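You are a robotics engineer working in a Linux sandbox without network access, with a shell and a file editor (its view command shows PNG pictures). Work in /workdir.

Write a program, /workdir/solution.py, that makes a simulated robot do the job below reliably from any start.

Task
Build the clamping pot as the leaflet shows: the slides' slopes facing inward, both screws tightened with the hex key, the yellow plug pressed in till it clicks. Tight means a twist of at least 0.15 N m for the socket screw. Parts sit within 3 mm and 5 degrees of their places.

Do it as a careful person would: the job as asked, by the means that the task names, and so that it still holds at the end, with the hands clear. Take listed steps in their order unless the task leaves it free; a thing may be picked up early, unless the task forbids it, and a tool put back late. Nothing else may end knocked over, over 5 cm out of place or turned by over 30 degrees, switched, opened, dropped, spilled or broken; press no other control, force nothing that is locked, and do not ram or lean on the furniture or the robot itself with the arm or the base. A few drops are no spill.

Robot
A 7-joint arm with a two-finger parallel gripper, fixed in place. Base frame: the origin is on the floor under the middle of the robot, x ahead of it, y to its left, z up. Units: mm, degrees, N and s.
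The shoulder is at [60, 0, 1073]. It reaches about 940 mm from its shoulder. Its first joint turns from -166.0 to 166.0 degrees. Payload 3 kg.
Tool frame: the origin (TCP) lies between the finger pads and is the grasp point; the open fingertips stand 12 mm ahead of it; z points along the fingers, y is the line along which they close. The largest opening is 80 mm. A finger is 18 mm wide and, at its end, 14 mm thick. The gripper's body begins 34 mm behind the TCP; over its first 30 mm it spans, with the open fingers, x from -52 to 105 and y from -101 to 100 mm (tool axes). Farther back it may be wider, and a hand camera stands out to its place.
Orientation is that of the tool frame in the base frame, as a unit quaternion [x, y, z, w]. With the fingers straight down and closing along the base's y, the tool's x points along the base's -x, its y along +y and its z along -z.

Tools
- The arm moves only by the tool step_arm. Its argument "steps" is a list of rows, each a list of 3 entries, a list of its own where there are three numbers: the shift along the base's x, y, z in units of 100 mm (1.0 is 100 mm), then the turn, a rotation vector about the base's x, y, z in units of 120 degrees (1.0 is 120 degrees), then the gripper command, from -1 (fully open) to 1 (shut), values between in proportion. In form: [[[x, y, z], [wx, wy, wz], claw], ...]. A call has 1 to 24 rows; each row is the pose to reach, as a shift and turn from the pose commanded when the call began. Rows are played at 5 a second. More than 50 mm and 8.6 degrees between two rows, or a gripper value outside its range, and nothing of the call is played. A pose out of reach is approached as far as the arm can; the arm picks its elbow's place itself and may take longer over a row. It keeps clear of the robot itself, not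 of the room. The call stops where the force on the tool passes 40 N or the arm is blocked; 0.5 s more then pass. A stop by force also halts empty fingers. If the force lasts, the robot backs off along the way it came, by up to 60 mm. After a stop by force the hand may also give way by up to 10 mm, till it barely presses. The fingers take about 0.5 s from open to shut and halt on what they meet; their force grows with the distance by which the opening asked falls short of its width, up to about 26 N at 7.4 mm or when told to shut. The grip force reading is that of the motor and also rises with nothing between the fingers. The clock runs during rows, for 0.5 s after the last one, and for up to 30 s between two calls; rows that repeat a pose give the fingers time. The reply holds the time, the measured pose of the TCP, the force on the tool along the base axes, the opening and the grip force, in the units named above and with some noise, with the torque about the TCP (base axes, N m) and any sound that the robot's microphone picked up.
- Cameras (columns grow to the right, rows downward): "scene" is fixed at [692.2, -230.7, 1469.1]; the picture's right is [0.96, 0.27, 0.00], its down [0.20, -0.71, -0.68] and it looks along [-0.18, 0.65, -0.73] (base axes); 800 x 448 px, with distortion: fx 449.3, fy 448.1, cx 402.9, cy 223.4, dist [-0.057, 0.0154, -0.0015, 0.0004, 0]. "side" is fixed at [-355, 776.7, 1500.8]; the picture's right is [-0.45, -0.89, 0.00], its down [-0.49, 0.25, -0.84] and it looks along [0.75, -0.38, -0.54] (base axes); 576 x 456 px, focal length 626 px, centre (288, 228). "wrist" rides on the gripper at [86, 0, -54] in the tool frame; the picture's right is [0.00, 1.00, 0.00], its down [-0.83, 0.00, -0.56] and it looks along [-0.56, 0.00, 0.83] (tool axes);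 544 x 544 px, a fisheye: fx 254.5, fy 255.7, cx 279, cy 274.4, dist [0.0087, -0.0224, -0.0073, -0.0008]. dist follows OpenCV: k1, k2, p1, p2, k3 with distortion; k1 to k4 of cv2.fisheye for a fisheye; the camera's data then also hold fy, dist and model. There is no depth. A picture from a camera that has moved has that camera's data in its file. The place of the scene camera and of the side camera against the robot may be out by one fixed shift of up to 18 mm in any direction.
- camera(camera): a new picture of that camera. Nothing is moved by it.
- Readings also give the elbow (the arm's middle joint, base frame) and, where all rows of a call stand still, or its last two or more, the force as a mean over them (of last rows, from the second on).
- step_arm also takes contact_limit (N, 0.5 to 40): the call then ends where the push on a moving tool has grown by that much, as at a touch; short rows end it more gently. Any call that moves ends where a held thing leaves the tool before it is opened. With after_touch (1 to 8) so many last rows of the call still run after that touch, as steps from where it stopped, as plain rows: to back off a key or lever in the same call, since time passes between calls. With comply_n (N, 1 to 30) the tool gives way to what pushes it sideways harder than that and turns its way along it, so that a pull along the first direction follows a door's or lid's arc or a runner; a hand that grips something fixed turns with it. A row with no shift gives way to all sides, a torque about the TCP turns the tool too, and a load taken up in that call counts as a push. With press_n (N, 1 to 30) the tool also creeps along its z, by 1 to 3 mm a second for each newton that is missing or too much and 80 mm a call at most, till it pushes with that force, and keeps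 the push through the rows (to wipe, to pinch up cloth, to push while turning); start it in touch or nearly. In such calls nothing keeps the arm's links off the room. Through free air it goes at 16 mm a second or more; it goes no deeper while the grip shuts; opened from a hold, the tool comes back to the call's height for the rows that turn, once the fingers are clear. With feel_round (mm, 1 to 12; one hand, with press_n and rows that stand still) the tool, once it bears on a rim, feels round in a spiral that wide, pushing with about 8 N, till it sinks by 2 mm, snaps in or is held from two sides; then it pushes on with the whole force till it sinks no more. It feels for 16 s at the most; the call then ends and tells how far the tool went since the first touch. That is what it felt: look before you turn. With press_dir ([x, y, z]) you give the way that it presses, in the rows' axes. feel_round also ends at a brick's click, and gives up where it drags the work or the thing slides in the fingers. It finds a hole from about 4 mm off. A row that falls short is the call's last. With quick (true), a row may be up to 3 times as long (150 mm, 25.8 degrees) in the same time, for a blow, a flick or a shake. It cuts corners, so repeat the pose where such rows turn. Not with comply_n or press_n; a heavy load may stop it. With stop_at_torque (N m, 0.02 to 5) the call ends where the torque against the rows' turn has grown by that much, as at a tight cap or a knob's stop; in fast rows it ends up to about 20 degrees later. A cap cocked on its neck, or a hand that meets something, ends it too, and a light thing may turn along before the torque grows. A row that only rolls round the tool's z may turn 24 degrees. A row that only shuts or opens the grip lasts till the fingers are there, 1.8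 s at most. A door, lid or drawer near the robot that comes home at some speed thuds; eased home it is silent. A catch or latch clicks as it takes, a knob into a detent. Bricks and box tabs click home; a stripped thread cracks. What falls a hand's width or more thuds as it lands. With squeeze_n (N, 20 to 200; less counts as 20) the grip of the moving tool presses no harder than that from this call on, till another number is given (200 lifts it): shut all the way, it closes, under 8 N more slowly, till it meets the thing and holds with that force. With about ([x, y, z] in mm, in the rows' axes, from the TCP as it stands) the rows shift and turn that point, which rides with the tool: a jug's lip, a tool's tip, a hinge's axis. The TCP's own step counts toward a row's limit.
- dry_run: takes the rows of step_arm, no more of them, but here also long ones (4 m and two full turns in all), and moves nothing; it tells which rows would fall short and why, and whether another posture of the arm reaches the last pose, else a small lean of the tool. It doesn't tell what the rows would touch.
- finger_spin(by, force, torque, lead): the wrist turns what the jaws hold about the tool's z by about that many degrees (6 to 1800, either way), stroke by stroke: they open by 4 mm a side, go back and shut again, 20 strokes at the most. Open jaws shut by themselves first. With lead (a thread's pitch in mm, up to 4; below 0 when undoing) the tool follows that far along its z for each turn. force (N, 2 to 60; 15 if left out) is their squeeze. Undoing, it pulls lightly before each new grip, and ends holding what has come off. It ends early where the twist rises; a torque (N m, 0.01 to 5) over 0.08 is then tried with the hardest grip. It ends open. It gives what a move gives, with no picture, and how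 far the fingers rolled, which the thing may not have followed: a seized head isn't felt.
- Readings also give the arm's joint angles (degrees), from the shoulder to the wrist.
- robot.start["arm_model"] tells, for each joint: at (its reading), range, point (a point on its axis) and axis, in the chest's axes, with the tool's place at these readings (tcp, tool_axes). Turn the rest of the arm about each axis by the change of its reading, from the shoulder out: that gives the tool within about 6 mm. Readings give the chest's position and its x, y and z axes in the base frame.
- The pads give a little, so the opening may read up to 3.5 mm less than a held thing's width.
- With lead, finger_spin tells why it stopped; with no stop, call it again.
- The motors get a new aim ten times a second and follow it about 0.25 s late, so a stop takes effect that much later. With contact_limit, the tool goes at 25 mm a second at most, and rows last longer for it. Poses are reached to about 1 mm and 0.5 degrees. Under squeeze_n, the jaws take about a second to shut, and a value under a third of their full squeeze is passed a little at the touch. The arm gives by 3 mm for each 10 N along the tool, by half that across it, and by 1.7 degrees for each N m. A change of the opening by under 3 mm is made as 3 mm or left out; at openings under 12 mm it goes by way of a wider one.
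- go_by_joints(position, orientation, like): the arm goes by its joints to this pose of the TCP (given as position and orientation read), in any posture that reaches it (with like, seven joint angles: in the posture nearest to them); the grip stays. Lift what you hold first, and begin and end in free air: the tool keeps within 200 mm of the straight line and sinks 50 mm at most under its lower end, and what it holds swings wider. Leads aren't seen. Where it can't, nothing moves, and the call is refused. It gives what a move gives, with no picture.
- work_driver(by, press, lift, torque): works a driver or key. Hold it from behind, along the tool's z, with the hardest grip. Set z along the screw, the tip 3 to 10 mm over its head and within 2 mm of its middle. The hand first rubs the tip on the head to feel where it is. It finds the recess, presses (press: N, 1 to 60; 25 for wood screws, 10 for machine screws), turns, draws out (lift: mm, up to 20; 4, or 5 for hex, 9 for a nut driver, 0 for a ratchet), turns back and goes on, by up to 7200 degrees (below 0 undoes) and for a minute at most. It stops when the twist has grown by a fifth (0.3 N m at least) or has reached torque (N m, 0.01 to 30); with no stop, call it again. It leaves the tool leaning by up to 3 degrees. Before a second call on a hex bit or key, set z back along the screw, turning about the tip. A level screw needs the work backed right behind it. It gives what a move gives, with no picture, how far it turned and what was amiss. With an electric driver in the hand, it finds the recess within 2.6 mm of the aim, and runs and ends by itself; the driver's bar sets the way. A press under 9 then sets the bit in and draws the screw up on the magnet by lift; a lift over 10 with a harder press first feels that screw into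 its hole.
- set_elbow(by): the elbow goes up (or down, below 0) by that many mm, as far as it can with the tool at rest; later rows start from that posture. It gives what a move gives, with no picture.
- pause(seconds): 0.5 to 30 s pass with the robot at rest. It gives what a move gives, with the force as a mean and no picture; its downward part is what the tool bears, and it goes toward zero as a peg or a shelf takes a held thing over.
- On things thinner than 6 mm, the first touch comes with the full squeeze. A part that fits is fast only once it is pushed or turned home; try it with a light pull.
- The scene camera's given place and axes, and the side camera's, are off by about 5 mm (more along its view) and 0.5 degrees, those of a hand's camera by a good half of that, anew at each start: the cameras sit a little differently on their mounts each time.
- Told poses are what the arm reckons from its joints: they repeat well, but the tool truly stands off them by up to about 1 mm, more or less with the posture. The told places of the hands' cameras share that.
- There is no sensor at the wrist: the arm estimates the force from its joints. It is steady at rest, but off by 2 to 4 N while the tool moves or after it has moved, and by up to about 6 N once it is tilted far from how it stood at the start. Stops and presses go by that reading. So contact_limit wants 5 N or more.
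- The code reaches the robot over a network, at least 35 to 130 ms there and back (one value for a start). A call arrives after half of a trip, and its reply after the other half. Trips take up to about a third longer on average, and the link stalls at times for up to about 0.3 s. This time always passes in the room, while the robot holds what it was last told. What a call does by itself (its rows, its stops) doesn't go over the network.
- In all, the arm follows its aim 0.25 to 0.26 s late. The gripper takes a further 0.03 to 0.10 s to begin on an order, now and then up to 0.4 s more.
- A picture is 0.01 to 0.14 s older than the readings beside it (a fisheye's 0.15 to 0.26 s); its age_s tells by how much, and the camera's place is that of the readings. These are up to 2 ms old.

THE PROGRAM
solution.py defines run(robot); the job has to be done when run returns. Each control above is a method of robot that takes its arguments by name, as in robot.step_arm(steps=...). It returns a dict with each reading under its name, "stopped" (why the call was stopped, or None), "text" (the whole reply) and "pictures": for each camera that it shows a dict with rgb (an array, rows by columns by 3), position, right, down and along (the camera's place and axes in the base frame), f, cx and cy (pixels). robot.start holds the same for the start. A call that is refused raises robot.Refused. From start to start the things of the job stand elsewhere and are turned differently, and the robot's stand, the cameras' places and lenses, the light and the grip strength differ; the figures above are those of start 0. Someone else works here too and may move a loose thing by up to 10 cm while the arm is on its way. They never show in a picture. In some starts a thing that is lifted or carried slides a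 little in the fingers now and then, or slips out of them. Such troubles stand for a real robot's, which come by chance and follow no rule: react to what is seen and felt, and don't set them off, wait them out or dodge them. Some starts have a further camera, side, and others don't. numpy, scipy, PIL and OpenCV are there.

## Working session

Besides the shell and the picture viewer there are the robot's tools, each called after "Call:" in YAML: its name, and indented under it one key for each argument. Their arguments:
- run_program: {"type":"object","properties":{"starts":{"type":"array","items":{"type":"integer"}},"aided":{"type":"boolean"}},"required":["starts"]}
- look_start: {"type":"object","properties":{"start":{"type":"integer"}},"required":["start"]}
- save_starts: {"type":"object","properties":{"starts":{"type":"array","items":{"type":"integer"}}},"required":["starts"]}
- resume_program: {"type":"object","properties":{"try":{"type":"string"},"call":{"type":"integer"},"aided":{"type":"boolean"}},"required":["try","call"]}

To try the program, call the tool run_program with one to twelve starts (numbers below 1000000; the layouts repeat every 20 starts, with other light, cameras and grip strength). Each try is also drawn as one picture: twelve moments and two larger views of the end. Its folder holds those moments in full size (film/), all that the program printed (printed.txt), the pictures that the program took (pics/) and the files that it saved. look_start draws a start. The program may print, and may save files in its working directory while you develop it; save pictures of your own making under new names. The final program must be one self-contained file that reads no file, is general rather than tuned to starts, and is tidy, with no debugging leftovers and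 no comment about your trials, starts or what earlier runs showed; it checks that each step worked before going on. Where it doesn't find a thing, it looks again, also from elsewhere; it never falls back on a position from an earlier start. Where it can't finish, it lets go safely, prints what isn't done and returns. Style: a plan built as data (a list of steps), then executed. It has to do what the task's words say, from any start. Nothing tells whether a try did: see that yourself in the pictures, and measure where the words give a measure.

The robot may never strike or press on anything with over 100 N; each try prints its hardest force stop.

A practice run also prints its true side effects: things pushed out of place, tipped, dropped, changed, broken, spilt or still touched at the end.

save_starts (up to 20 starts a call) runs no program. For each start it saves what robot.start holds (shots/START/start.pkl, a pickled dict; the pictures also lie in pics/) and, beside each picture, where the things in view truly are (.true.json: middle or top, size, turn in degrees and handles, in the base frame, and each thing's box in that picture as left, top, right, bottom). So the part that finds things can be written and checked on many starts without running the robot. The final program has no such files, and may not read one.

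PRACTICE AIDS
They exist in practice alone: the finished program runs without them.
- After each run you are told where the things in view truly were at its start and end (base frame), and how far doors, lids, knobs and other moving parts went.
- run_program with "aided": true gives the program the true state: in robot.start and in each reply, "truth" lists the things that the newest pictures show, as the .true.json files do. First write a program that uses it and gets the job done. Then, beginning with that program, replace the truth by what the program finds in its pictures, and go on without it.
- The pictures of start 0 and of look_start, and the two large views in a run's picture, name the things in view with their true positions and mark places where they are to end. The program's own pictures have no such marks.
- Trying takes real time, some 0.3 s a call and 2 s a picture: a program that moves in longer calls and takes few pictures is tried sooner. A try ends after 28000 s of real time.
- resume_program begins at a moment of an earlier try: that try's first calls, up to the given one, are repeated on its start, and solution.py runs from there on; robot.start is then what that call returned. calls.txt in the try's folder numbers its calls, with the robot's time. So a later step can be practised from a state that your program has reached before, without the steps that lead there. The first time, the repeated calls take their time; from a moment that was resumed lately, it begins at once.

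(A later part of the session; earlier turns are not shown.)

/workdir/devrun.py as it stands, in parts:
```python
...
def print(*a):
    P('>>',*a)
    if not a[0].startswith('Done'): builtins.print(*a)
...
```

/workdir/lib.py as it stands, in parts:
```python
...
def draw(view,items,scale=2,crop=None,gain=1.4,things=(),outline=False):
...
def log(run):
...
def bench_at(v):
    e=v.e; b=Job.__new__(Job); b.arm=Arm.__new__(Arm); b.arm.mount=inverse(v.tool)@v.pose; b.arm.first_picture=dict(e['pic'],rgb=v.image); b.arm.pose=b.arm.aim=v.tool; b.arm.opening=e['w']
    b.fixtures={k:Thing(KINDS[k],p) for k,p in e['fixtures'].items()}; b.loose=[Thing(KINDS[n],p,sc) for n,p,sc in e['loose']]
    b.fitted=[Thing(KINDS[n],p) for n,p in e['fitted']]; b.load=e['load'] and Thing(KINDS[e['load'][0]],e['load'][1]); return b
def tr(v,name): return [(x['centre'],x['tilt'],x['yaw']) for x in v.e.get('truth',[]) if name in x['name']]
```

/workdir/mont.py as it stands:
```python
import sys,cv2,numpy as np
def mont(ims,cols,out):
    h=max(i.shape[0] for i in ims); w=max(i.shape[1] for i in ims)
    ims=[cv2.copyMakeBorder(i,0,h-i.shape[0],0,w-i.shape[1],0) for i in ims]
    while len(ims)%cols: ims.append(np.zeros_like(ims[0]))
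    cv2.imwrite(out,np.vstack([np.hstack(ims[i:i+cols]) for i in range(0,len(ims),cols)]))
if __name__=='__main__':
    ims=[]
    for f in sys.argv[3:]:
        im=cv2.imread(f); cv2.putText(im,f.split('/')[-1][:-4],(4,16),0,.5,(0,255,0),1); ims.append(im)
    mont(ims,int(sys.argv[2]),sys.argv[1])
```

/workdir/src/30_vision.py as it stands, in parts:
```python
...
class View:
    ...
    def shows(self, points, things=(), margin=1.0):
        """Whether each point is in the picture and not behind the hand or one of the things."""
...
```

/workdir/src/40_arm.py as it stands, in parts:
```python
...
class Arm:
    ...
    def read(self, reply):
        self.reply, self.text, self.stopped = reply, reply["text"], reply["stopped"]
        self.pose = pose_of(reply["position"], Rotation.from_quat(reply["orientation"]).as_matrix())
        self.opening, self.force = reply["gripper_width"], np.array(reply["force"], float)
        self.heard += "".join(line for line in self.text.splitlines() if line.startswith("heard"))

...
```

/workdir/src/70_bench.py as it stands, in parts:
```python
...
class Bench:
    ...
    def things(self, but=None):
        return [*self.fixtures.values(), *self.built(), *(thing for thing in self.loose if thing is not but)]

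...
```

Call:
run_program:
  starts: [159,160,161,162,163,164,165,166,167,168,169,170]
  aided: true

```text
start 159: the program ran to its end; ended at 1661 s after 839 calls; force stops 0; side effects: none; picture: runs/033_start159/film.png
truly, at the start (base frame, mm): pot housing middle [485.0, 411.0, 762.0], turned -49.0 degrees; bronze slide middle [308.0, 599.0, 748.0], turned -142.0 degrees; die spring middle [348.0, 482.0, 760.0], turned 46.0 degrees; bronze slide middle [344.0, 546.0, 760.0], turned -127.0 degrees; die spring middle [383.0, 518.0, 760.0], turned 46.0 degrees; bronze slide middle [333.0, 619.0, 748.0], turned 77.0 degrees; die spring middle [418.0, 554.0, 760.0], turned 46.0 degrees; bronze slide middle [402.0, 688.0, 748.0], turned -33.0 degrees; die spring middle [452.0, 590.0, 760.0], turned 46.0 degrees; centre bush middle [596.0, 285.0, 779.0], turned -45.0 degrees; pot cover middle [692.0, 317.0, 780.0], turned -45.0 degrees; dowel pin middle [575.0, 329.0, 755.0], turned -80.0 degrees; dowel pin middle [544.0, 295.0, 755.0], turned -44.0 degrees; socket screw middle [559.0, 257.0, 763.0], turned -45.0 degrees; socket screw middle [761.0, 249.0, 745.0], turned -157.0 degrees; chip plug middle [600.0, 154.0, 766.0], turned -45.0 degrees
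truly, at the end (base frame, mm): pot housing middle [485.0, 411.0, 762.0], turned -49.0 degrees; bronze slide middle [467.0, 430.0, 785.0], turned 131.0 degrees; die spring middle [521.0, 442.0, 785.0], turned -49.0 degrees; bronze slide middle [502.0, 392.0, 785.0], turned -49.0 degrees; die spring middle [449.0, 379.0, 785.0], turned -48.0 degrees; bronze slide middle [505.0, 428.0, 785.0], turned 41.0 degrees; die spring middle [516.0, 375.0, 785.0], turned 41.0 degrees; bronze slide middle [465.0, 393.0, 785.0], turned -139.0 degrees; die spring middle [453.0, 446.0, 785.0], turned 41.0 degrees; centre bush middle [485.0, 411.0, 787.0], turned 41.0 degrees; pot cover middle [485.0, 411.0, 800.0], turned -49.0 degrees; dowel pin middle [531.0, 407.0, 787.0], turned 143.0 degrees; dowel pin middle [439.0, 414.0, 787.0], turned 2.0 degrees; socket screw middle [488.0, 456.0, 794.0], turned -93.0 degrees; socket screw middle [482.0, 365.0, 794.0], turned 173.0 degrees; chip plug middle [485.0, 411.0, 819.0], turned -19.0 degrees

start 160: the program ran to its end; ended at 1750 s after 878 calls; force stops 0; side effects: none; picture: runs/033_start160/film.png
truly, at the start (base frame, mm): pot housing middle [621.0, 444.0, 762.0], turned -44.0 degrees; bronze slide middle [428.0, 595.0, 760.0], turned -149.0 degrees; die spring middle [387.0, 491.0, 760.0], turned 28.0 degrees; bronze slide middle [385.0, 585.0, 760.0], turned -141.0 degrees; die spring middle [431.0, 515.0, 760.0], turned 28.0 degrees; bronze slide middle [456.0, 621.0, 760.0], turned -96.0 degrees; die spring middle [475.0, 539.0, 760.0], turned 28.0 degrees; bronze slide middle [518.0, 617.0, 760.0], turned 63.0 degrees; die spring middle [519.0, 563.0, 760.0], turned 28.0 degrees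; centre bush middle [667.0, 285.0, 779.0], turned -45.0 degrees; pot cover middle [762.0, 317.0, 780.0], turned -45.0 degrees; dowel pin middle [623.0, 304.0, 755.0], turned 97.0 degrees; dowel pin middle [626.0, 198.0, 761.0], turned -45.0 degrees; socket screw middle [626.0, 143.0, 745.0], turned 132.0 degrees; socket screw middle [658.0, 229.0, 763.0], turned -45.0 degrees; chip plug middle [669.0, 85.0, 749.0], turned -130.0 degrees
truly, at the end (base frame, mm): pot housing middle [621.0, 444.0, 762.0], turned -44.0 degrees; bronze slide middle [602.0, 462.0, 785.0], turned 136.0 degrees; die spring middle [587.0, 478.0, 786.0], turned 46.0 degrees; bronze slide middle [603.0, 425.0, 785.0], turned -134.0 degrees; die spring middle [653.0, 478.0, 785.0], turned -44.0 degrees; bronze slide middle [639.0, 426.0, 785.0], turned -44.0 degrees; die spring middle [655.0, 411.0, 785.0], turned 46.0 degrees; bronze slide middle [639.0, 463.0, 785.0], turned 46.0 degrees; die spring middle [588.0, 410.0, 785.0], turned -44.0 degrees; centre bush middle [621.0, 444.0, 787.0], turned -44.0 degrees; pot cover middle [621.0, 444.0, 800.0], turned -44.0 degrees; dowel pin middle [575.0, 443.0, 787.0], turned 147.0 degrees; dowel pin middle [667.0, 445.0, 787.0], turned -74.0 degrees; socket screw middle [622.0, 398.0, 794.0], turned -63.0 degrees; socket screw middle [620.0, 490.0, 794.0], turned -60.0 degrees; chip plug middle [621.0, 444.0, 819.0], turned -159.0 degrees
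Mishap: stopped in row 11: the held thing left the tool; the commanded pose is now the measured one.
Mishap: the key has swung in the fingers.
Mishap: the key has swung in the fingers.

start 161: the program ran to its end; ended at 838 s after 578 calls; force stops 0; side effects: none; picture: runs/033_start161/film.png
truly, at the start (base frame, mm): pot housing middle [569.0, 396.0, 762.0], turned -44.0 degrees; bronze slide middle [399.0, 607.0, 760.0], turned -44.0 degrees; die spring middle [394.0, 462.0, 760.0], turned 47.0 degrees; bronze slide middle [340.0, 571.0, 748.0], turned 41.0 degrees; die spring middle [428.0, 499.0, 760.0], turned 47.0 degrees; bronze slide middle [419.0, 575.0, 760.0], turned -43.0 degrees; die spring middle [462.0, 536.0, 760.0], turned 47.0 degrees; bronze slide middle [510.0, 509.0, 748.0], turned 61.0 degrees; die spring middle [495.0, 572.0, 760.0], turned 47.0 degrees; centre bush middle [631.0, 249.0, 779.0], turned -45.0 degrees; pot cover middle [727.0, 281.0, 780.0], turned -45.0 degrees; dowel pin middle [651.0, 329.0, 755.0], turned 143.0 degrees; dowel pin middle [590.0, 56.0, 755.0], turned 175.0 degrees; socket screw middle [522.0, 197.0, 745.0], turned 51.0 degrees; socket screw middle [798.0, 227.0, 745.0], turned -73.0 degrees; chip plug middle [635.0, 119.0, 766.0], turned -45.0 degrees
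truly, at the end (base frame, mm): pot housing middle [569.0, 396.0, 762.0], turned -44.0 degrees; bronze slide middle [399.0, 607.0, 760.0], turned -44.0 degrees; die spring middle [394.0, 462.0, 760.0], turned 47.0 degrees; bronze slide middle [340.0, 571.0, 748.0], turned 41.0 degrees; die spring middle [428.0, 499.0, 760.0], turned 47.0 degrees; bronze slide middle [419.0, 575.0, 760.0], turned -43.0 degrees; die spring middle [462.0, 536.0, 760.0], turned 47.0 degrees; bronze slide middle [510.0, 509.0, 748.0], turned 61.0 degrees; die spring middle [495.0, 572.0, 760.0], turned 47.0 degrees; centre bush middle [603.0, 290.0, 770.0], turned -43.0 degrees; pot cover middle [727.0, 281.0, 780.0], turned -45.0 degrees; dowel pin middle [651.0, 329.0, 755.0], turned 143.0 degrees; dowel pin middle [590.0, 56.0, 755.0], turned 175.0 degrees; socket screw middle [522.0, 197.0, 745.0], turned 51.0 degrees; socket screw middle [798.0, 227.0, 745.0], turned -73.0 degrees; chip plug middle [635.0, 119.0, 766.0], turned -45.0 degrees
Mishap: stopped in row 7: the held thing left the tool; the commanded pose is now the measured one.
Mishap: no bush could be taken.
Mishap: no bush could be taken.
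Mishap: no bush could be taken.
Mishap: no bush could be taken.
Mishap: no bush could be taken.
Mishap: no bush could be taken.
Stopped: something is missing or out of reach. Not done: find the parts; put the bush into the bore; put the slides into the channels, slopes inward; put the springs behind the slides; put the pins into the green holes; put the cover on the pins; put the screws into their holes; tighten both screws with the hex key; put the plug into the cover; press the plug in till it clicks; leave the key as it stood.

start 162: the program ran to its end; ended at 1724 s after 925 calls; force stops 0; side effects: none; picture: runs/033_start162/film.png
truly, at the start (base frame, mm): pot housing middle [548.0, 380.0, 762.0], turned 130.0 degrees; bronze slide middle [401.0, 556.0, 760.0], turned -43.0 degrees; die spring middle [396.0, 460.0, 760.0], turned 52.0 degrees; bronze slide middle [363.0, 490.0, 760.0], turned -72.0 degrees; die spring middle [427.0, 500.0, 760.0], turned 52.0 degrees; bronze slide middle [337.0, 533.0, 760.0], turned -142.0 degrees; die spring middle [457.0, 539.0, 760.0], turned 52.0 degrees; bronze slide middle [463.0, 658.0, 748.0], turned -34.0 degrees; die spring middle [488.0, 579.0, 760.0], turned 52.0 degrees; centre bush middle [630.0, 259.0, 779.0], turned -44.0 degrees; pot cover middle [725.0, 292.0, 780.0], turned -44.0 degrees; dowel pin middle [562.0, 199.0, 761.0], turned -44.0 degrees; dowel pin middle [549.0, 235.0, 755.0], turned -127.0 degrees; socket screw middle [593.0, 231.0, 763.0], turned -44.0 degrees; socket screw middle [621.0, 203.0, 763.0], turned -44.0 degrees; chip plug middle [635.0, 128.0, 766.0], turned -44.0 degrees
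truly, at the end (base frame, mm): pot housing middle [548.0, 380.0, 762.0], turned 130.0 degrees; bronze slide middle [532.0, 400.0, 785.0], turned 130.0 degrees; die spring middle [517.0, 416.0, 785.0], turned 40.0 degrees; bronze slide middle [528.0, 363.0, 785.0], turned -140.0 degrees; die spring middle [579.0, 344.0, 785.0], turned 40.0 degrees; bronze slide middle [565.0, 360.0, 785.0], turned -50.0 degrees; die spring middle [512.0, 349.0, 785.0], turned -50.0 degrees; bronze slide middle [568.0, 396.0, 785.0], turned 40.0 degrees; die spring middle [584.0, 411.0, 785.0], turned 130.0 degrees; centre bush middle [548.0, 380.0, 787.0], turned -38.0 degrees; pot cover middle [548.0, 380.0, 800.0], turned -50.0 degrees; dowel pin middle [594.0, 376.0, 787.0], turned 96.0 degrees; socket screw middle [544.0, 334.0, 794.0], turned -158.0 degrees; socket screw middle [552.0, 426.0, 794.0], turned -78.0 degrees; chip plug middle [548.0, 380.0, 818.0], turned -40.0 degrees; orange hex key middle [673.0, 167.0, 799.0], turned 46.0 degrees
Mishap: the camera lost sight of the pin.
Mishap: no pin could be taken.
Mishap: the key has swung in the fingers.

start 163: the program ran to its end; ended at 1947 s after 932 calls; force stops 0; side effects: none; picture: runs/033_start163/film.png
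truly, at the start (base frame, mm): pot housing middle [528.0, 511.0, 762.0], turned -45.0 degrees; bronze slide middle [319.0, 694.0, 748.0], turned 129.0 degrees; die spring middle [356.0, 558.0, 760.0], turned 45.0 degrees; bronze slide middle [343.0, 615.0, 760.0], turned -171.0 degrees; die spring middle [392.0, 594.0, 760.0], turned 45.0 degrees; bronze slide middle [384.0, 648.0, 760.0], turned 141.0 degrees; die spring middle [427.0, 629.0, 760.0], turned 45.0 degrees; bronze slide middle [388.0, 762.0, 746.0], turned 84.0 degrees; die spring middle [462.0, 665.0, 760.0], turned 45.0 degrees; centre bush middle [596.0, 356.0, 779.0], turned -45.0 degrees; pot cover middle [692.0, 387.0, 780.0], turned -45.0 degrees; dowel pin middle [540.0, 227.0, 755.0], turned 171.0 degrees; dowel pin middle [581.0, 403.0, 755.0], turned -8.0 degrees; socket screw middle [591.0, 137.0, 745.0], turned -161.0 degrees; socket screw middle [718.0, 282.0, 745.0], turned -20.0 degrees; chip plug middle [600.0, 225.0, 766.0], turned -45.0 degrees
truly, at the end (base frame, mm): pot housing middle [528.0, 511.0, 762.0], turned -45.0 degrees; bronze slide middle [546.0, 492.0, 785.0], turned -44.0 degrees; die spring middle [494.0, 544.0, 785.0], turned 45.0 degrees; bronze slide middle [509.0, 492.0, 785.0], turned -135.0 degrees; die spring middle [494.0, 477.0, 785.0], turned -45.0 degrees; bronze slide middle [546.0, 529.0, 785.0], turned 45.0 degrees; die spring middle [561.0, 477.0, 785.0], turned 46.0 degrees; bronze slide middle [510.0, 529.0, 785.0], turned 135.0 degrees; die spring middle [561.0, 545.0, 785.0], turned -45.0 degrees; centre bush middle [527.0, 510.0, 787.0], turned 46.0 degrees; pot cover middle [527.0, 511.0, 800.0], turned -45.0 degrees; dowel pin middle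 [573.0, 511.0, 787.0], turned -157.0 degrees; dowel pin middle [481.0, 511.0, 787.0], turned 34.0 degrees; socket screw middle [528.0, 465.0, 794.0], turned -165.0 degrees; socket screw middle [528.0, 557.0, 794.0], turned 165.0 degrees; chip plug middle [527.0, 511.0, 818.0], turned -15.0 degrees
Mishap: the key has swung in the fingers.

start 164: the program ran to its end; ended at 1613 s after 830 calls; force stops 0; side effects: none; picture: runs/033_start164/film.png
truly, at the start (base frame, mm): pot housing middle [518.0, 492.0, 762.0], turned 67.0 degrees; bronze slide middle [355.0, 627.0, 760.0], turned -45.0 degrees; die spring middle [385.0, 599.0, 760.0], turned 45.0 degrees; bronze slide middle [324.0, 658.0, 760.0], turned 120.0 degrees; die spring middle [420.0, 635.0, 760.0], turned 45.0 degrees; bronze slide middle [415.0, 754.0, 760.0], turned -45.0 degrees; die spring middle [456.0, 670.0, 760.0], turned 45.0 degrees; bronze slide middle [464.0, 627.0, 760.0], turned 159.0 degrees; die spring middle [491.0, 706.0, 760.0], turned 45.0 degrees; centre bush middle [631.0, 391.0, 779.0], turned -45.0 degrees; pot cover middle [727.0, 423.0, 780.0], turned -45.0 degrees; dowel pin middle [686.0, 552.0, 755.0], turned -45.0 degrees; dowel pin middle [534.0, 313.0, 755.0], turned 94.0 degrees; socket screw middle [594.0, 363.0, 763.0], turned -45.0 degrees; socket screw middle [622.0, 335.0, 763.0], turned -45.0 degrees; chip plug middle [635.0, 260.0, 766.0], turned -45.0 degrees
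truly, at the end (base frame, mm): pot housing middle [518.0, 493.0, 762.0], turned 67.0 degrees; bronze slide middle [541.0, 482.0, 785.0], turned -23.0 degrees; die spring middle [561.0, 474.0, 785.0], turned 67.0 degrees; bronze slide middle [528.0, 516.0, 785.0], turned 67.0 degrees; die spring middle [474.0, 511.0, 785.0], turned 67.0 degrees; bronze slide middle [507.0, 468.0, 785.0], turned -113.0 degrees; die spring middle [499.0, 449.0, 785.0], turned -23.0 degrees; bronze slide middle [494.0, 503.0, 785.0], turned 157.0 degrees; die spring middle [536.0, 536.0, 785.0], turned 157.0 degrees; centre bush middle [517.0, 492.0, 787.0], turned 45.0 degrees; pot cover middle [518.0, 492.0, 800.0], turned 67.0 degrees; dowel pin middle [501.0, 535.0, 787.0], turned 17.0 degrees; dowel pin middle [535.0, 450.0, 787.0], turned 166.0 degrees; socket screw middle [475.0, 475.0, 794.0], turned -128.0 degrees; socket screw middle [560.0, 510.0, 794.0], turned -79.0 degrees; chip plug middle [518.0, 493.0, 819.0], turned -9.0 degrees
Mishap: stopped in row 5: the held thing left the tool; the commanded pose is now the measured one.

start 165: the program ran to its end; ended at 1580 s after 762 calls; force stops 0; side effects: none; picture: runs/033_start165/film.png
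truly, at the start (base frame, mm): pot housing middle [453.0, 540.0, 762.0], turned -46.0 degrees; bronze slide middle [326.0, 672.0, 760.0], turned 25.0 degrees; die spring middle [274.0, 560.0, 760.0], turned 44.0 degrees; bronze slide middle [216.0, 610.0, 760.0], turned 86.0 degrees; die spring middle [310.0, 595.0, 760.0], turned 44.0 degrees; bronze slide middle [255.0, 669.0, 760.0], turned 46.0 degrees; die spring middle [345.0, 631.0, 760.0], turned 44.0 degrees; bronze slide middle [335.0, 745.0, 760.0], turned 71.0 degrees; die spring middle [380.0, 666.0, 760.0], turned 44.0 degrees; centre bush middle [525.0, 356.0, 779.0], turned -45.0 degrees; pot cover middle [621.0, 387.0, 780.0], turned -45.0 degrees; dowel pin middle [470.0, 235.0, 755.0], turned -100.0 degrees; dowel pin middle [559.0, 455.0, 755.0], turned -145.0 degrees; socket screw middle [406.0, 303.0, 745.0], turned 51.0 degrees; socket screw middle [700.0, 330.0, 745.0], turned 48.0 degrees; chip plug middle [529.0, 225.0, 766.0], turned -45.0 degrees
truly, at the end (base frame, mm): pot housing middle [453.0, 540.0, 762.0], turned -46.0 degrees; bronze slide middle [472.0, 558.0, 785.0], turned 44.0 degrees; die spring middle [487.0, 573.0, 785.0], turned -46.0 degrees; bronze slide middle [471.0, 521.0, 785.0], turned -46.0 degrees; die spring middle [419.0, 507.0, 785.0], turned -47.0 degrees; bronze slide middle [435.0, 522.0, 785.0], turned -137.0 degrees; die spring middle [420.0, 574.0, 785.0], turned 44.0 degrees; bronze slide middle [435.0, 558.0, 785.0], turned 134.0 degrees; die spring middle [486.0, 506.0, 785.0], turned 44.0 degrees; centre bush middle [453.0, 540.0, 787.0], turned -24.0 degrees; pot cover middle [453.0, 540.0, 800.0], turned -46.0 degrees; dowel pin middle [407.0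, 541.0, 787.0], turned -143.0 degrees; dowel pin middle [499.0, 539.0, 787.0], turned 79.0 degrees; socket screw middle [454.0, 586.0, 794.0], turned 12.0 degrees; socket screw middle [452.0, 494.0, 794.0], turned 135.0 degrees; chip plug middle [453.0, 540.0, 819.0], turned -3.0 degrees

start 166: the program ran to its end; ended at 1526 s after 754 calls; force stops 0; side effects: none; picture: runs/033_start166/film.png
truly, at the start (base frame, mm): pot housing middle [496.0, 366.0, 762.0], turned -48.0 degrees; bronze slide middle [289.0, 497.0, 760.0], turned -90.0 degrees; die spring middle [362.0, 439.0, 760.0], turned 52.0 degrees; bronze slide middle [316.0, 473.0, 760.0], turned 66.0 degrees; die spring middle [392.0, 479.0, 760.0], turned 52.0 degrees; bronze slide middle [373.0, 568.0, 760.0], turned 129.0 degrees; die spring middle [423.0, 518.0, 760.0], turned 52.0 degrees; bronze slide middle [431.0, 597.0, 760.0], turned -47.0 degrees; die spring middle [453.0, 558.0, 760.0], turned 52.0 degrees; centre bush middle [596.0, 214.0, 779.0], turned -45.0 degrees; pot cover middle [692.0, 246.0, 780.0], turned -45.0 degrees; dowel pin middle [625.0, 310.0, 755.0], turned 35.0 degrees; dowel pin middle [570.0, 247.0, 755.0], turned 28.0 degrees; socket screw middle [559.0, 187.0, 763.0], turned -45.0 degrees; socket screw middle [727.0, 141.0, 745.0], turned 14.0 degrees; chip plug middle [600.0, 83.0, 766.0], turned -45.0 degrees
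truly, at the end (base frame, mm): pot housing middle [496.0, 366.0, 762.0], turned -48.0 degrees; bronze slide middle [514.0, 347.0, 785.0], turned -48.0 degrees; die spring middle [532.0, 397.0, 786.0], turned 131.0 degrees; bronze slide middle [515.0, 383.0, 785.0], turned 41.0 degrees; die spring middle [528.0, 330.0, 785.0], turned 42.0 degrees; bronze slide middle [479.0, 386.0, 785.0], turned 132.0 degrees; die spring middle [464.0, 401.0, 785.0], turned 42.0 degrees; bronze slide middle [477.0, 348.0, 785.0], turned -138.0 degrees; die spring middle [461.0, 334.0, 785.0], turned 132.0 degrees; centre bush middle [496.0, 366.0, 787.0], turned -35.0 degrees; pot cover middle [496.0, 366.0, 800.0], turned -48.0 degrees; dowel pin middle [450.0, 368.0, 787.0], turned 77.0 degrees; dowel pin middle [542.0, 363.0, 787.0], turned -104.0 degrees; socket screw middle [499.0, 412.0, 794.0], turned -85.0 degrees; socket screw middle [494.0, 320.0, 794.0], turned 146.0 degrees; chip plug middle [496.0, 366.0, 819.0], turned -11.0 degrees

start 167: the program ran to its end; ended at 1714 s after 869 calls; force stops 0; side effects: none; picture: runs/033_start167/film.png
truly, at the start (base frame, mm): pot housing middle [481.0, 526.0, 762.0], turned 70.0 degrees; bronze slide middle [222.0, 622.0, 748.0], turned 143.0 degrees; die spring middle [306.0, 598.0, 760.0], turned 44.0 degrees; bronze slide middle [318.0, 674.0, 760.0], turned -134.0 degrees; die spring middle [341.0, 633.0, 760.0], turned 44.0 degrees; bronze slide middle [276.0, 654.0, 760.0], turned -42.0 degrees; die spring middle [377.0, 668.0, 760.0], turned 44.0 degrees; bronze slide middle [280.0, 744.0, 748.0], turned -113.0 degrees; die spring middle [413.0, 703.0, 760.0], turned 44.0 degrees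; centre bush middle [561.0, 391.0, 779.0], turned -45.0 degrees; pot cover middle [656.0, 423.0, 780.0], turned -45.0 degrees; dowel pin middle [457.0, 313.0, 755.0], turned -172.0 degrees; dowel pin middle [529.0, 240.0, 755.0], turned 83.0 degrees; socket screw middle [523.0, 363.0, 763.0], turned -45.0 degrees; socket screw middle [644.0, 274.0, 745.0], turned 63.0 degrees; chip plug middle [564.0, 260.0, 766.0], turned -45.0 degrees
truly, at the end (base frame, mm): pot housing middle [481.0, 526.0, 762.0], turned 70.0 degrees; bronze slide middle [490.0, 550.0, 785.0], turned 70.0 degrees; die spring middle [436.0, 542.0, 785.0], turned 70.0 degrees; bronze slide middle [505.0, 517.0, 785.0], turned -20.0 degrees; die spring middle [497.0, 571.0, 785.0], turned -20.0 degrees; bronze slide middle [472.0, 501.0, 785.0], turned -110.0 degrees; die spring middle [465.0, 481.0, 785.0], turned -20.0 degrees; bronze slide middle [456.0, 535.0, 785.0], turned 160.0 degrees; die spring middle [525.0, 510.0, 785.0], turned 70.0 degrees; centre bush middle [481.0, 526.0, 787.0], turned -20.0 degrees; pot cover middle [481.0, 526.0, 800.0], turned -110.0 degrees; dowel pin middle [462.0, 568.0, 787.0], turned -145.0 degrees; dowel pin middle [500.0, 484.0, 787.0], turned 149.0 degrees; socket screw middle [523.0, 546.0, 794.0], turned 161.0 degrees; socket screw middle [439.0, 507.0, 794.0], turned 86.0 degrees; chip plug middle [481.0, 526.0, 818.0], turned 9.0 degrees
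Mishap: no spring could be taken.

start 168: the program ran to its end; ended at 1004 s after 664 calls; force stops 0; side effects: none; picture: runs/033_start168/film.png
truly, at the start (base frame, mm): pot housing middle [543.0, 525.0, 762.0], turned 74.0 degrees; bronze slide middle [334.0, 627.0, 760.0], turned -41.0 degrees; die spring middle [378.0, 589.0, 760.0], turned 49.0 degrees; bronze slide middle [367.0, 664.0, 760.0], turned -41.0 degrees; die spring middle [411.0, 626.0, 760.0], turned 49.0 degrees; bronze slide middle [400.0, 694.0, 760.0], turned 126.0 degrees; die spring middle [443.0, 664.0, 760.0], turned 49.0 degrees; bronze slide middle [325.0, 699.0, 748.0], turned -92.0 degrees; die spring middle [476.0, 702.0, 760.0], turned 49.0 degrees; centre bush middle [632.0, 391.0, 779.0], turned -45.0 degrees; pot cover middle [727.0, 423.0, 780.0], turned -45.0 degrees; dowel pin middle [563.0, 332.0, 761.0], turned -45.0 degrees; dowel pin middle [644.0, 212.0, 755.0], turned -166.0 degrees; socket screw middle [565.0, 275.0, 745.0], turned -173.0 degrees; socket screw middle [622.0, 335.0, 763.0], turned -45.0 degrees; chip plug middle [635.0, 260.0, 766.0], turned -45.0 degrees
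truly, at the end (base frame, mm): pot housing middle [543.0, 525.0, 762.0], turned 74.0 degrees; bronze slide middle [334.0, 627.0, 760.0], turned -41.0 degrees; die spring middle [378.0, 589.0, 760.0], turned 49.0 degrees; bronze slide middle [367.0, 664.0, 760.0], turned -41.0 degrees; die spring middle [411.0, 626.0, 760.0], turned 49.0 degrees; bronze slide middle [400.0, 694.0, 760.0], turned 126.0 degrees; die spring middle [443.0, 664.0, 760.0], turned 49.0 degrees; bronze slide middle [325.0, 699.0, 748.0], turned -92.0 degrees; die spring middle [476.0, 702.0, 760.0], turned 49.0 degrees; centre bush middle [623.0, 450.0, 755.0], turned 140.0 degrees; pot cover middle [729.0, 420.0, 780.0], turned -45.0 degrees; dowel pin middle [565.0, 330.0, 761.0], turned -45.0 degrees; dowel pin middle [644.0, 212.0, 755.0], turned -166.0 degrees; socket screw middle [565.0, 275.0, 745.0], turned -173.0 degrees; socket screw middle [624.0, 333.0, 763.0], turned -45.0 degrees; chip plug middle [637.0, 257.0, 766.0], turned -45.0 degrees
Mishap: stopped in row 9: the held thing left the tool; the commanded pose is now the measured one.
Mishap: no bush could be taken.
Mishap: the fingers did not close on the bush.
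Mishap: no bush could be taken.
Mishap: no bush could be taken.
Mishap: no bush could be taken.
Mishap: no bush could be taken.
Stopped: something is missing or out of reach. Not done: find the parts; put the bush into the bore; put the slides into the channels, slopes inward; put the springs behind the slides; put the pins into the green holes; put the cover on the pins; put the screws into their holes; tighten both screws with the hex key; put the plug into the cover; press the plug in till it clicks; leave the key as it stood.

start 169: the program ran to its end; ended at 1509 s after 788 calls; force stops 0; side effects: none; picture: runs/033_start169/film.png
truly, at the start (base frame, mm): pot housing middle [426.0, 405.0, 762.0], turned -52.0 degrees; bronze slide middle [206.0, 554.0, 760.0], turned 139.0 degrees; die spring middle [271.0, 494.0, 760.0], turned 45.0 degrees; bronze slide middle [264.0, 571.0, 760.0], turned -44.0 degrees; die spring middle [306.0, 530.0, 760.0], turned 45.0 degrees; bronze slide middle [308.0, 624.0, 760.0], turned 128.0 degrees; die spring middle [341.0, 566.0, 760.0], turned 45.0 degrees; bronze slide middle [392.0, 566.0, 760.0], turned 97.0 degrees; die spring middle [376.0, 602.0, 760.0], turned 45.0 degrees; centre bush middle [525.0, 285.0, 779.0], turned -45.0 degrees; pot cover middle [621.0, 317.0, 780.0], turned -45.0 degrees; dowel pin middle [451.0, 267.0, 755.0], turned 15.0 degrees; dowel pin middle [641.0, 416.0, 755.0], turned 40.0 degrees; socket screw middle [488.0, 257.0, 763.0], turned -45.0 degrees; socket screw middle [595.0, 150.0, 745.0], turned 175.0 degrees; chip plug middle [529.0, 154.0, 766.0], turned -45.0 degrees
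truly, at the end (base frame, mm): pot housing middle [426.0, 405.0, 762.0], turned -52.0 degrees; bronze slide middle [405.0, 389.0, 785.0], turned -142.0 degrees; die spring middle [388.0, 377.0, 785.0], turned -52.0 degrees; bronze slide middle [441.0, 385.0, 785.0], turned -52.0 degrees; die spring middle [464.0, 434.0, 785.0], turned -53.0 degrees; bronze slide middle [447.0, 421.0, 785.0], turned 37.0 degrees; die spring middle [397.0, 443.0, 785.0], turned 38.0 degrees; bronze slide middle [410.0, 426.0, 785.0], turned 128.0 degrees; die spring middle [455.0, 368.0, 785.0], turned 38.0 degrees; centre bush middle [425.0, 405.0, 787.0], turned -30.0 degrees; pot cover middle [426.0, 405.0, 800.0], turned -53.0 degrees; dowel pin middle [380.0, 411.0, 787.0], turned 49.0 degrees; dowel pin middle [471.0, 399.0, 787.0], turned -7.0 degrees; socket screw middle [432.0, 451.0, 794.0], turned -151.0 degrees; socket screw middle [420.0, 360.0, 794.0], turned -161.0 degrees; chip plug middle [426.0, 405.0, 818.0], turned 7.0 degrees
Mishap: the camera lost sight of the slide.
Mishap: no slide could be taken.

start 170: the program ran to its end; ended at 1625 s after 796 calls; force stops 0; side effects: none; picture: runs/033_start170/film.png
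truly, at the start (base frame, mm): pot housing middle [581.0, 437.0, 762.0], turned -47.0 degrees; bronze slide middle [368.0, 559.0, 760.0], turned 80.0 degrees; die spring middle [416.0, 489.0, 760.0], turned 44.0 degrees; bronze slide middle [410.0, 547.0, 760.0], turned 134.0 degrees; die spring middle [451.0, 525.0, 760.0], turned 44.0 degrees; bronze slide middle [446.0, 647.0, 760.0], turned 171.0 degrees; die spring middle [486.0, 560.0, 760.0], turned 44.0 degrees; bronze slide middle [386.0, 619.0, 751.0], turned 174.0 degrees; die spring middle [522.0, 595.0, 760.0], turned 44.0 degrees; centre bush middle [665.0, 275.0, 779.0], turned -33.0 degrees; pot cover middle [752.0, 326.0, 780.0], turned -33.0 degrees; dowel pin middle [610.0, 203.0, 761.0], turned -33.0 degrees; dowel pin middle [643.0, 181.0, 761.0], turned -33.0 degrees; socket screw middle [552.0, 216.0, 745.0], turned -83.0 degrees; socket screw middle [835.0, 228.0, 745.0], turned -49.0 degrees; chip plug middle [695.0, 147.0, 766.0], turned -33.0 degrees
truly, at the end (base frame, mm): pot housing middle [581.0, 437.0, 762.0], turned -47.0 degrees; bronze slide middle [598.0, 418.0, 785.0], turned -47.0 degrees; die spring middle [546.0, 405.0, 785.0], turned -47.0 degrees; bronze slide middle [563.0, 456.0, 785.0], turned 133.0 degrees; die spring middle [547.0, 472.0, 785.0], turned 43.0 degrees; bronze slide middle [600.0, 454.0, 785.0], turned 43.0 degrees; die spring middle [613.0, 402.0, 785.0], turned 43.0 degrees; bronze slide middle [562.0, 419.0, 785.0], turned -137.0 degrees; die spring middle [616.0, 469.0, 785.0], turned -47.0 degrees; centre bush middle [581.0, 437.0, 787.0], turned -34.0 degrees; pot cover middle [580.0, 437.0, 800.0], turned -47.0 degrees; dowel pin middle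 [627.0, 435.0, 787.0], turned -80.0 degrees; dowel pin middle [535.0, 439.0, 787.0], turned -1.0 degrees; socket screw middle [579.0, 391.0, 794.0], turned 171.0 degrees; socket screw middle [583.0, 483.0, 794.0], turned 57.0 degrees; chip plug middle [580.0, 437.0, 818.0], turned -7.0 degrees
```

```bash
cd /workdir; for s in 161 168; do cut -c1-200 runs/033_start$s/dev.txt | grep -v 'Done' | head -48; done
cat > /tmp/v.py <<'E'
exec(open('/workdir/lib.py').read())
ims=[]
for s in (161,168):
    V=log(f'033_start{s}')
    idx=[i for i,e in enumerate(V.raw) if 'confirm' in e['tag'] and i>30][:40]
    print(s,idx[:12],[x for x in V.raw[idx[0]]['truth'] if 'bush' in x['name']])
    for i in idx[:3]:
        v=V[i]; c=tr(v,'bush')
        ims.append(cv2.resize(draw(v,[],scale=2,gain=1.8,crop=(c[0][0],130)) if c else draw(v,[],scale=1),(480,480)))
cv2.imwrite('/tmp/a.png',np.vstack([np.hstack(ims[:3]),np.hstack(ims[3:])]))
E
python3 /tmp/v.py
```

```text
[84 c57 #21] survey 6 cov0:77 key0:72 plu0:89 bus0:58 sli2:81 sli0:74 sli3:71 sli0:68 spr0:82 spr0:78 spr0:78 spr0:75 scr0:78 scr0:67 pin0:70 pin0:69
[114 c67 #24] confirm bush [631.7, 248.7, 779.2] 0 0.56 [-0.1, 0.8, 0.4] lean 1 [-0.6, -0.5, -0.6]
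[114 c68 #24] move 0/-1 -> 0/-0 w 30 42.0 cost 0.6  ways 1
[123 c72 #25]    close_on bush 0.54 [-0.4, 0.3, -0.0] [0.0, 0.0, 0.0] False
[129 c74 #25]   closed to 29.0
[129 c74 #25] took w 29.0 29.0 [-0.2, 0.0, -0.1]
[132 c77 #25]   STOP stopped in row 7: the held thing left the tool; the commande |  F [1.5, -1.4, -0.1] w 0.0 at [40.4, -16.8, 63.2]
[132 c77 #25] >> Mishap: stopped in row 7: the held thing left the tool; the commanded pose is now the measured one.
[194 c130 #42] survey 6 cov0:80 key0:70 plu0:86 sli3:85 sli2:78 sli0:71 sli0:65 spr0:77 spr0:74 spr0:72 spr0:71 scr0:68 scr0:65 pin0:79 pin0:69
[194 c130 #42] >> Mishap: no bush could be taken.
[282 c194 #63] survey 6 cov0:69 key0:74 plu0:85 sli3:86 sli2:74 sli0:74 sli0:58 spr0:76 spr0:74 spr0:74 spr0:68 scr0:75 scr0:60 pin0:74 pin0:51
[282 c194 #63] >> Mishap: no bush could be taken.
[429 c285 #92]    examine: other pose 0.22>0.05 [5.7, 11.1, 12.9] lean 126
[429 c285 #92] confirm bush [601.6, 277.2, 754.2] 1 0.22 [5.7, 13.1, 12.9] lean 126 [-4.3, -0.3, 2.9]
[429 c285 #92] survey 6 cov0:74 key0:70 plu0:88 sli2:82 sli0:79 sli3:76 sli0:76 spr0:72 spr0:71 spr0:68 spr0:65 scr0:74 scr0:59 pin0:71 pin0:64
[429 c285 #92] >> Mishap: no bush could be taken.
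[544 c373 #120] survey 6 cov0:80 key0:75 plu0:83 sli2:85 sli3:79 sli0:77 sli0:76 spr0:70 spr0:69 spr0:63 spr0:61 scr0:81 scr0:55 pin0:74 pin0:54
[544 c373 #120] >> Mishap: no bush could be taken.
[675 c468 #151] survey 6 cov0:74 key0:77 plu0:80 sli2:81 sli0:77 sli3:77 sli0:73 spr0:74 spr0:73 spr0:70 spr0:66 scr0:75 scr0:58 pin0:71 pin0:69
[675 c468 #151] >> Mishap: no bush could be taken.
[709 c480 #154]    raise_elbow [46.3, 27.7, -26.8, 111.5, 17.4, 44.8, 37.3]
[814 c575 #185] survey 6 cov0:76 key0:77 plu0:87 sli3:83 sli2:80 sli0:80 sli0:78 spr0:80 spr0:77 spr0:72 spr0:71 scr0:69 scr0:47 pin0:67 pin0:62
[814 c575 #185] >> Mishap: no bush could be taken.
[835 c576 #185] >> Stopped: something is missing or out of reach. Not done: find the parts; put the bush into the bore; put the slides into the channels, slopes inward; put the springs behind the slid
[838 c578 #185] END cpu 178 wall 1566 peak MB 265
[104 c70 #25] survey 6 cov0:67 key0:70 plu0:92 bus0:61 sli0:76 sli3:74 sli0:73 sli0:73 spr0:60 spr0:59 spr0:57 spr0:56 scr2:77 scr0:58 pin0:69 pin0:67
[137 c80 #28] confirm bush [632.1, 390.3, 779.6] 0 0.57 [0.0, 0.6, 0.8] lean 1 [-0.1, 0.1, -1.4]
[137 c81 #28] move -1/-0 -> 0/-0 w 30 42.0 cost 0.6  ways 1
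[143 c85 #29]    close_on bush 0.37 [-0.1, -0.4, -0.0] [-0.0, 0.0, 0.0] False
[149 c87 #29]   closed to 29.6
[149 c87 #29] took w 29.6 29.6 [0.3, 0.0, 0.1]
[153 c90 #29]   STOP stopped in row 9: the held thing left the tool; the commande |  F [-2.9, 0.4, 0.7] w 0.0 at [49.4, 57.1, 63.2]
[153 c90 #29] >> Mishap: stopped in row 9: the held thing left the tool; the commanded pose is now the measured one.
[220 c146 #47] survey 6 cov0:70 key0:58 plu0:78 sli3:75 sli0:71 sli0:65 sli0:64 spr0:72 spr0:71 spr0:62 spr0:61 scr2:74 scr0:73 pin0:71 pin0:71
[220 c146 #47] >> Mishap: no bush could be taken.
[334 c221 #71] confirm bush [635.2, 469.0, 755.1] 1 0.45 [-1.0, 0.4, -0.3] lean 91 [0.8, 0.6, 0.2]
[334 c221 #71] survey 6 cov0:80 key0:72 plu0:81 sli3:80 sli0:78 sli0:70 sli0:64 spr0:80 spr0:73 spr0:68 spr0:65 scr2:72 scr0:58 pin0:70 pin0:56 bus1:45
[344 c230 #74] confirm bush [634.2, 469.4, 754.8] 1 0.44 [0.2, 0.0, -0.0] lean 91 [0.6, 0.5, 0.2]
[344 c231 #74] move -9/0 -> -10/-0 w 30 54.6 cost 12.0 stage ways 1
[360 c236 #75]    close_on bush 0.23 [-0.9, -1.0, 0.1] [-0.0, -0.0, -0.0] False
[366 c238 #75]   closed to 0.0
[369 c240 #75] >> Mishap: the fingers did not close on the bush.
[484 c322 #101]    raise_elbow [79.4, 32.4, -3.1, 112.6, -22.4, 26.6, 68.9]
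[498 c332 #104] confirm bush [629.8, 454.5, 754.7] 1 0.27 [-5.9, -5.2, 1.2] lean 89 [-0.9, 0.7, -0.9]
[498 c332 #104] survey 6 cov0:71 key0:68 plu0:87 sli3:79 sli0:72 sli0:67 sli0:65 spr0:70 spr0:70 spr0:69 spr0:61 scr2:74 scr0:73 pin0:68 pin0:64 bus1:27
[510 c341 #107] confirm bush [623.9, 449.3, 755.9] 1 0.29 [0.1, -0.1, 0.2] lean 89 [-1.0, 0.8, -1.1]
[510 c341 #107] >> Mishap: no bush could be taken.
[657 c433 #137] confirm bush [600.8, 580.9, 767.2] 1 0.17 [-56.6, 18.0, -0.2] lean 90 [78.9, -149.0, -12.1]
[657 c433 #137] survey 6 cov0:72 key0:69 plu0:86 sli3:80 sli0:79 sli0:78 sli0:76 spr0:74 spr0:69 spr0:68 spr0:62 scr2:76 scr0:65 pin0:69 pin0:61
[657 c433 #137] >> Mishap: no bush could be taken.
[791 c534 #170] confirm bush [623.9, 449.5, 755.5] 1 0.36 [-0.9, -0.2, -0.4] lean 90 [-0.1, 0.7, -0.0]
[791 c534 #170] survey 6 cov0:79 key0:60 plu0:82 sli0:78 sli0:77 sli0:76 sli3:76 spr0:73 spr0:70 spr0:63 spr0:62 scr2:69 scr0:68 pin0:64 pin0:63 bus1:36
[801 c543 #173] confirm bush [623.1, 449.3, 755.0] 1 0.38 [0.0, 0.1, -0.1] lean 91 [-0.1, 0.7, 0.1]
[801 c543 #173] >> Mishap: no bush could be taken.
[970 c652 #208] confirm bush [628.1, 453.6, 754.9] 1 0.31 [-3.9, -4.4, 0.8] lean 89 [-1.2, 0.8, -0.7]
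[970 c652 #208] survey 6 cov0:73 key0:69 plu0:89 sli0:75 sli0:74 sli3:71 sli0:71 spr0:72 spr0:67 spr0:65 spr0:53 scr2:76 scr0:67 pin0:77 pin0:71 bus1:31
[980 c661 #211] confirm bush [624.2, 449.2, 755.7] 1 0.37 [-1.3, 0.6, -0.7] lean 90 [0.1, 0.2, -0.0]
[980 c661 #211] >> Mishap: no bush could be taken.
[1002 c662 #211] >> Stopped: something is missing or out of reach. Not done: find the parts; put the bush into the bore; put the slides into the channels, slopes inward; put the springs behind the sli
[1004 c664 #211] END cpu 252 wall 1864 peak MB 272
161 [90, 91] [{'name': 'centre bush', 'centre': [603.0, 290.0, 770.0], 'size': [29.0, 29.0, 30.0], 'yaw': -43.0, 'tilt': 57, 'foot_top_z': [745.0, 796.0]}]
168 [68, 69, 70, 71, 72, 73, 101, 102, 103, 104, 105, 106] [{'name': 'centre bush', 'centre': [635.0, 470.0, 755.0], 'size': [29.0, 29.0, 30.0], 'yaw': 154.0, 'tilt': 90, 'foot_top_z': [734.0, 776.0]}]Traceback (most recent call last):
  File "/tmp/v.py", line 10, in <module>
    cv2.imwrite('/tmp/a.png',np.vstack([np.hstack(ims[:3]),np.hstack(ims[3:])]))
                             ~~~~~~~~~^^^^^^^^^^^^^^^^^^^^^^^^^^^^^^^^^^^^^^^^^
    return _nx.concatenate(arrs, 0, dtype=dtype, casting=casting)
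           ~~~~~~~~~~~~~~~^^^^^^^^^^^^^^^^^^^^^^^^^^^^^^^^^^^^^^^
ValueError: all the input array dimensions except for the concatenation axis must match exactly, but along dimension 1, the array at index 0 has size 1440 and the array at index 1 has size 960
```

View /tmp/a.png

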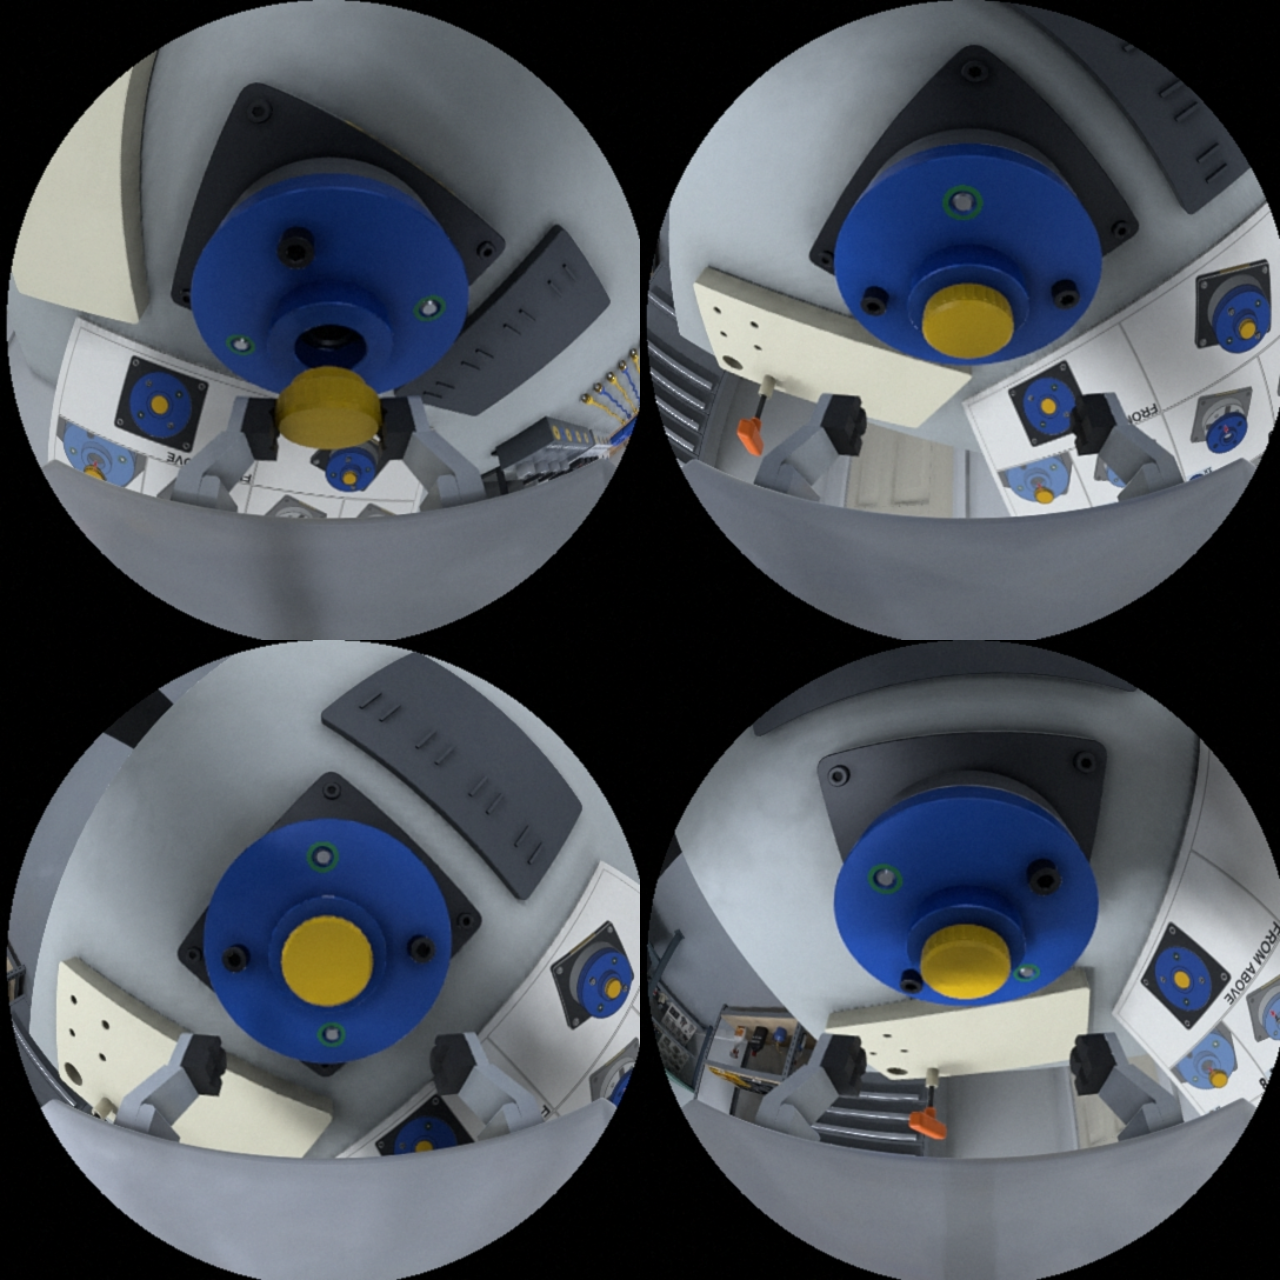

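```bash
cd /workdir && cat > /tmp/v.py <<'E'
exec(open('/workdir/lib.py').read())
ims=[]
for s,c,rng in ((161,(603,290,770),range(26,42)),(168,(635,470,755),range(30,47)),(168,(623,450,755),range(171,173))):
    V=log(f'033_start{s}'); c=np.array(c,float)
    idx=sorted([i for i in rng if V[i].shows(c[None]+Z*14,bench_at(V[i]).things())[0]],key=lambda i:np.linalg.norm(V[i].eye-c))[:3]
    print(s,idx)
    row=[cv2.resize(draw(V[i],[],scale=2,gain=1.8,crop=(c,110)),(360,360)) for i in idx]
    ims.append(np.hstack(row+[np.zeros((360,360,3),np.uint8)]*(3-len(row))))
cv2.imwrite('/tmp/b.png',np.vstack(ims))
E
python3 /tmp/v.py
```

```text
161 [35, 37, 34]
168 [34, 45, 33]
168 [171, 172]
```

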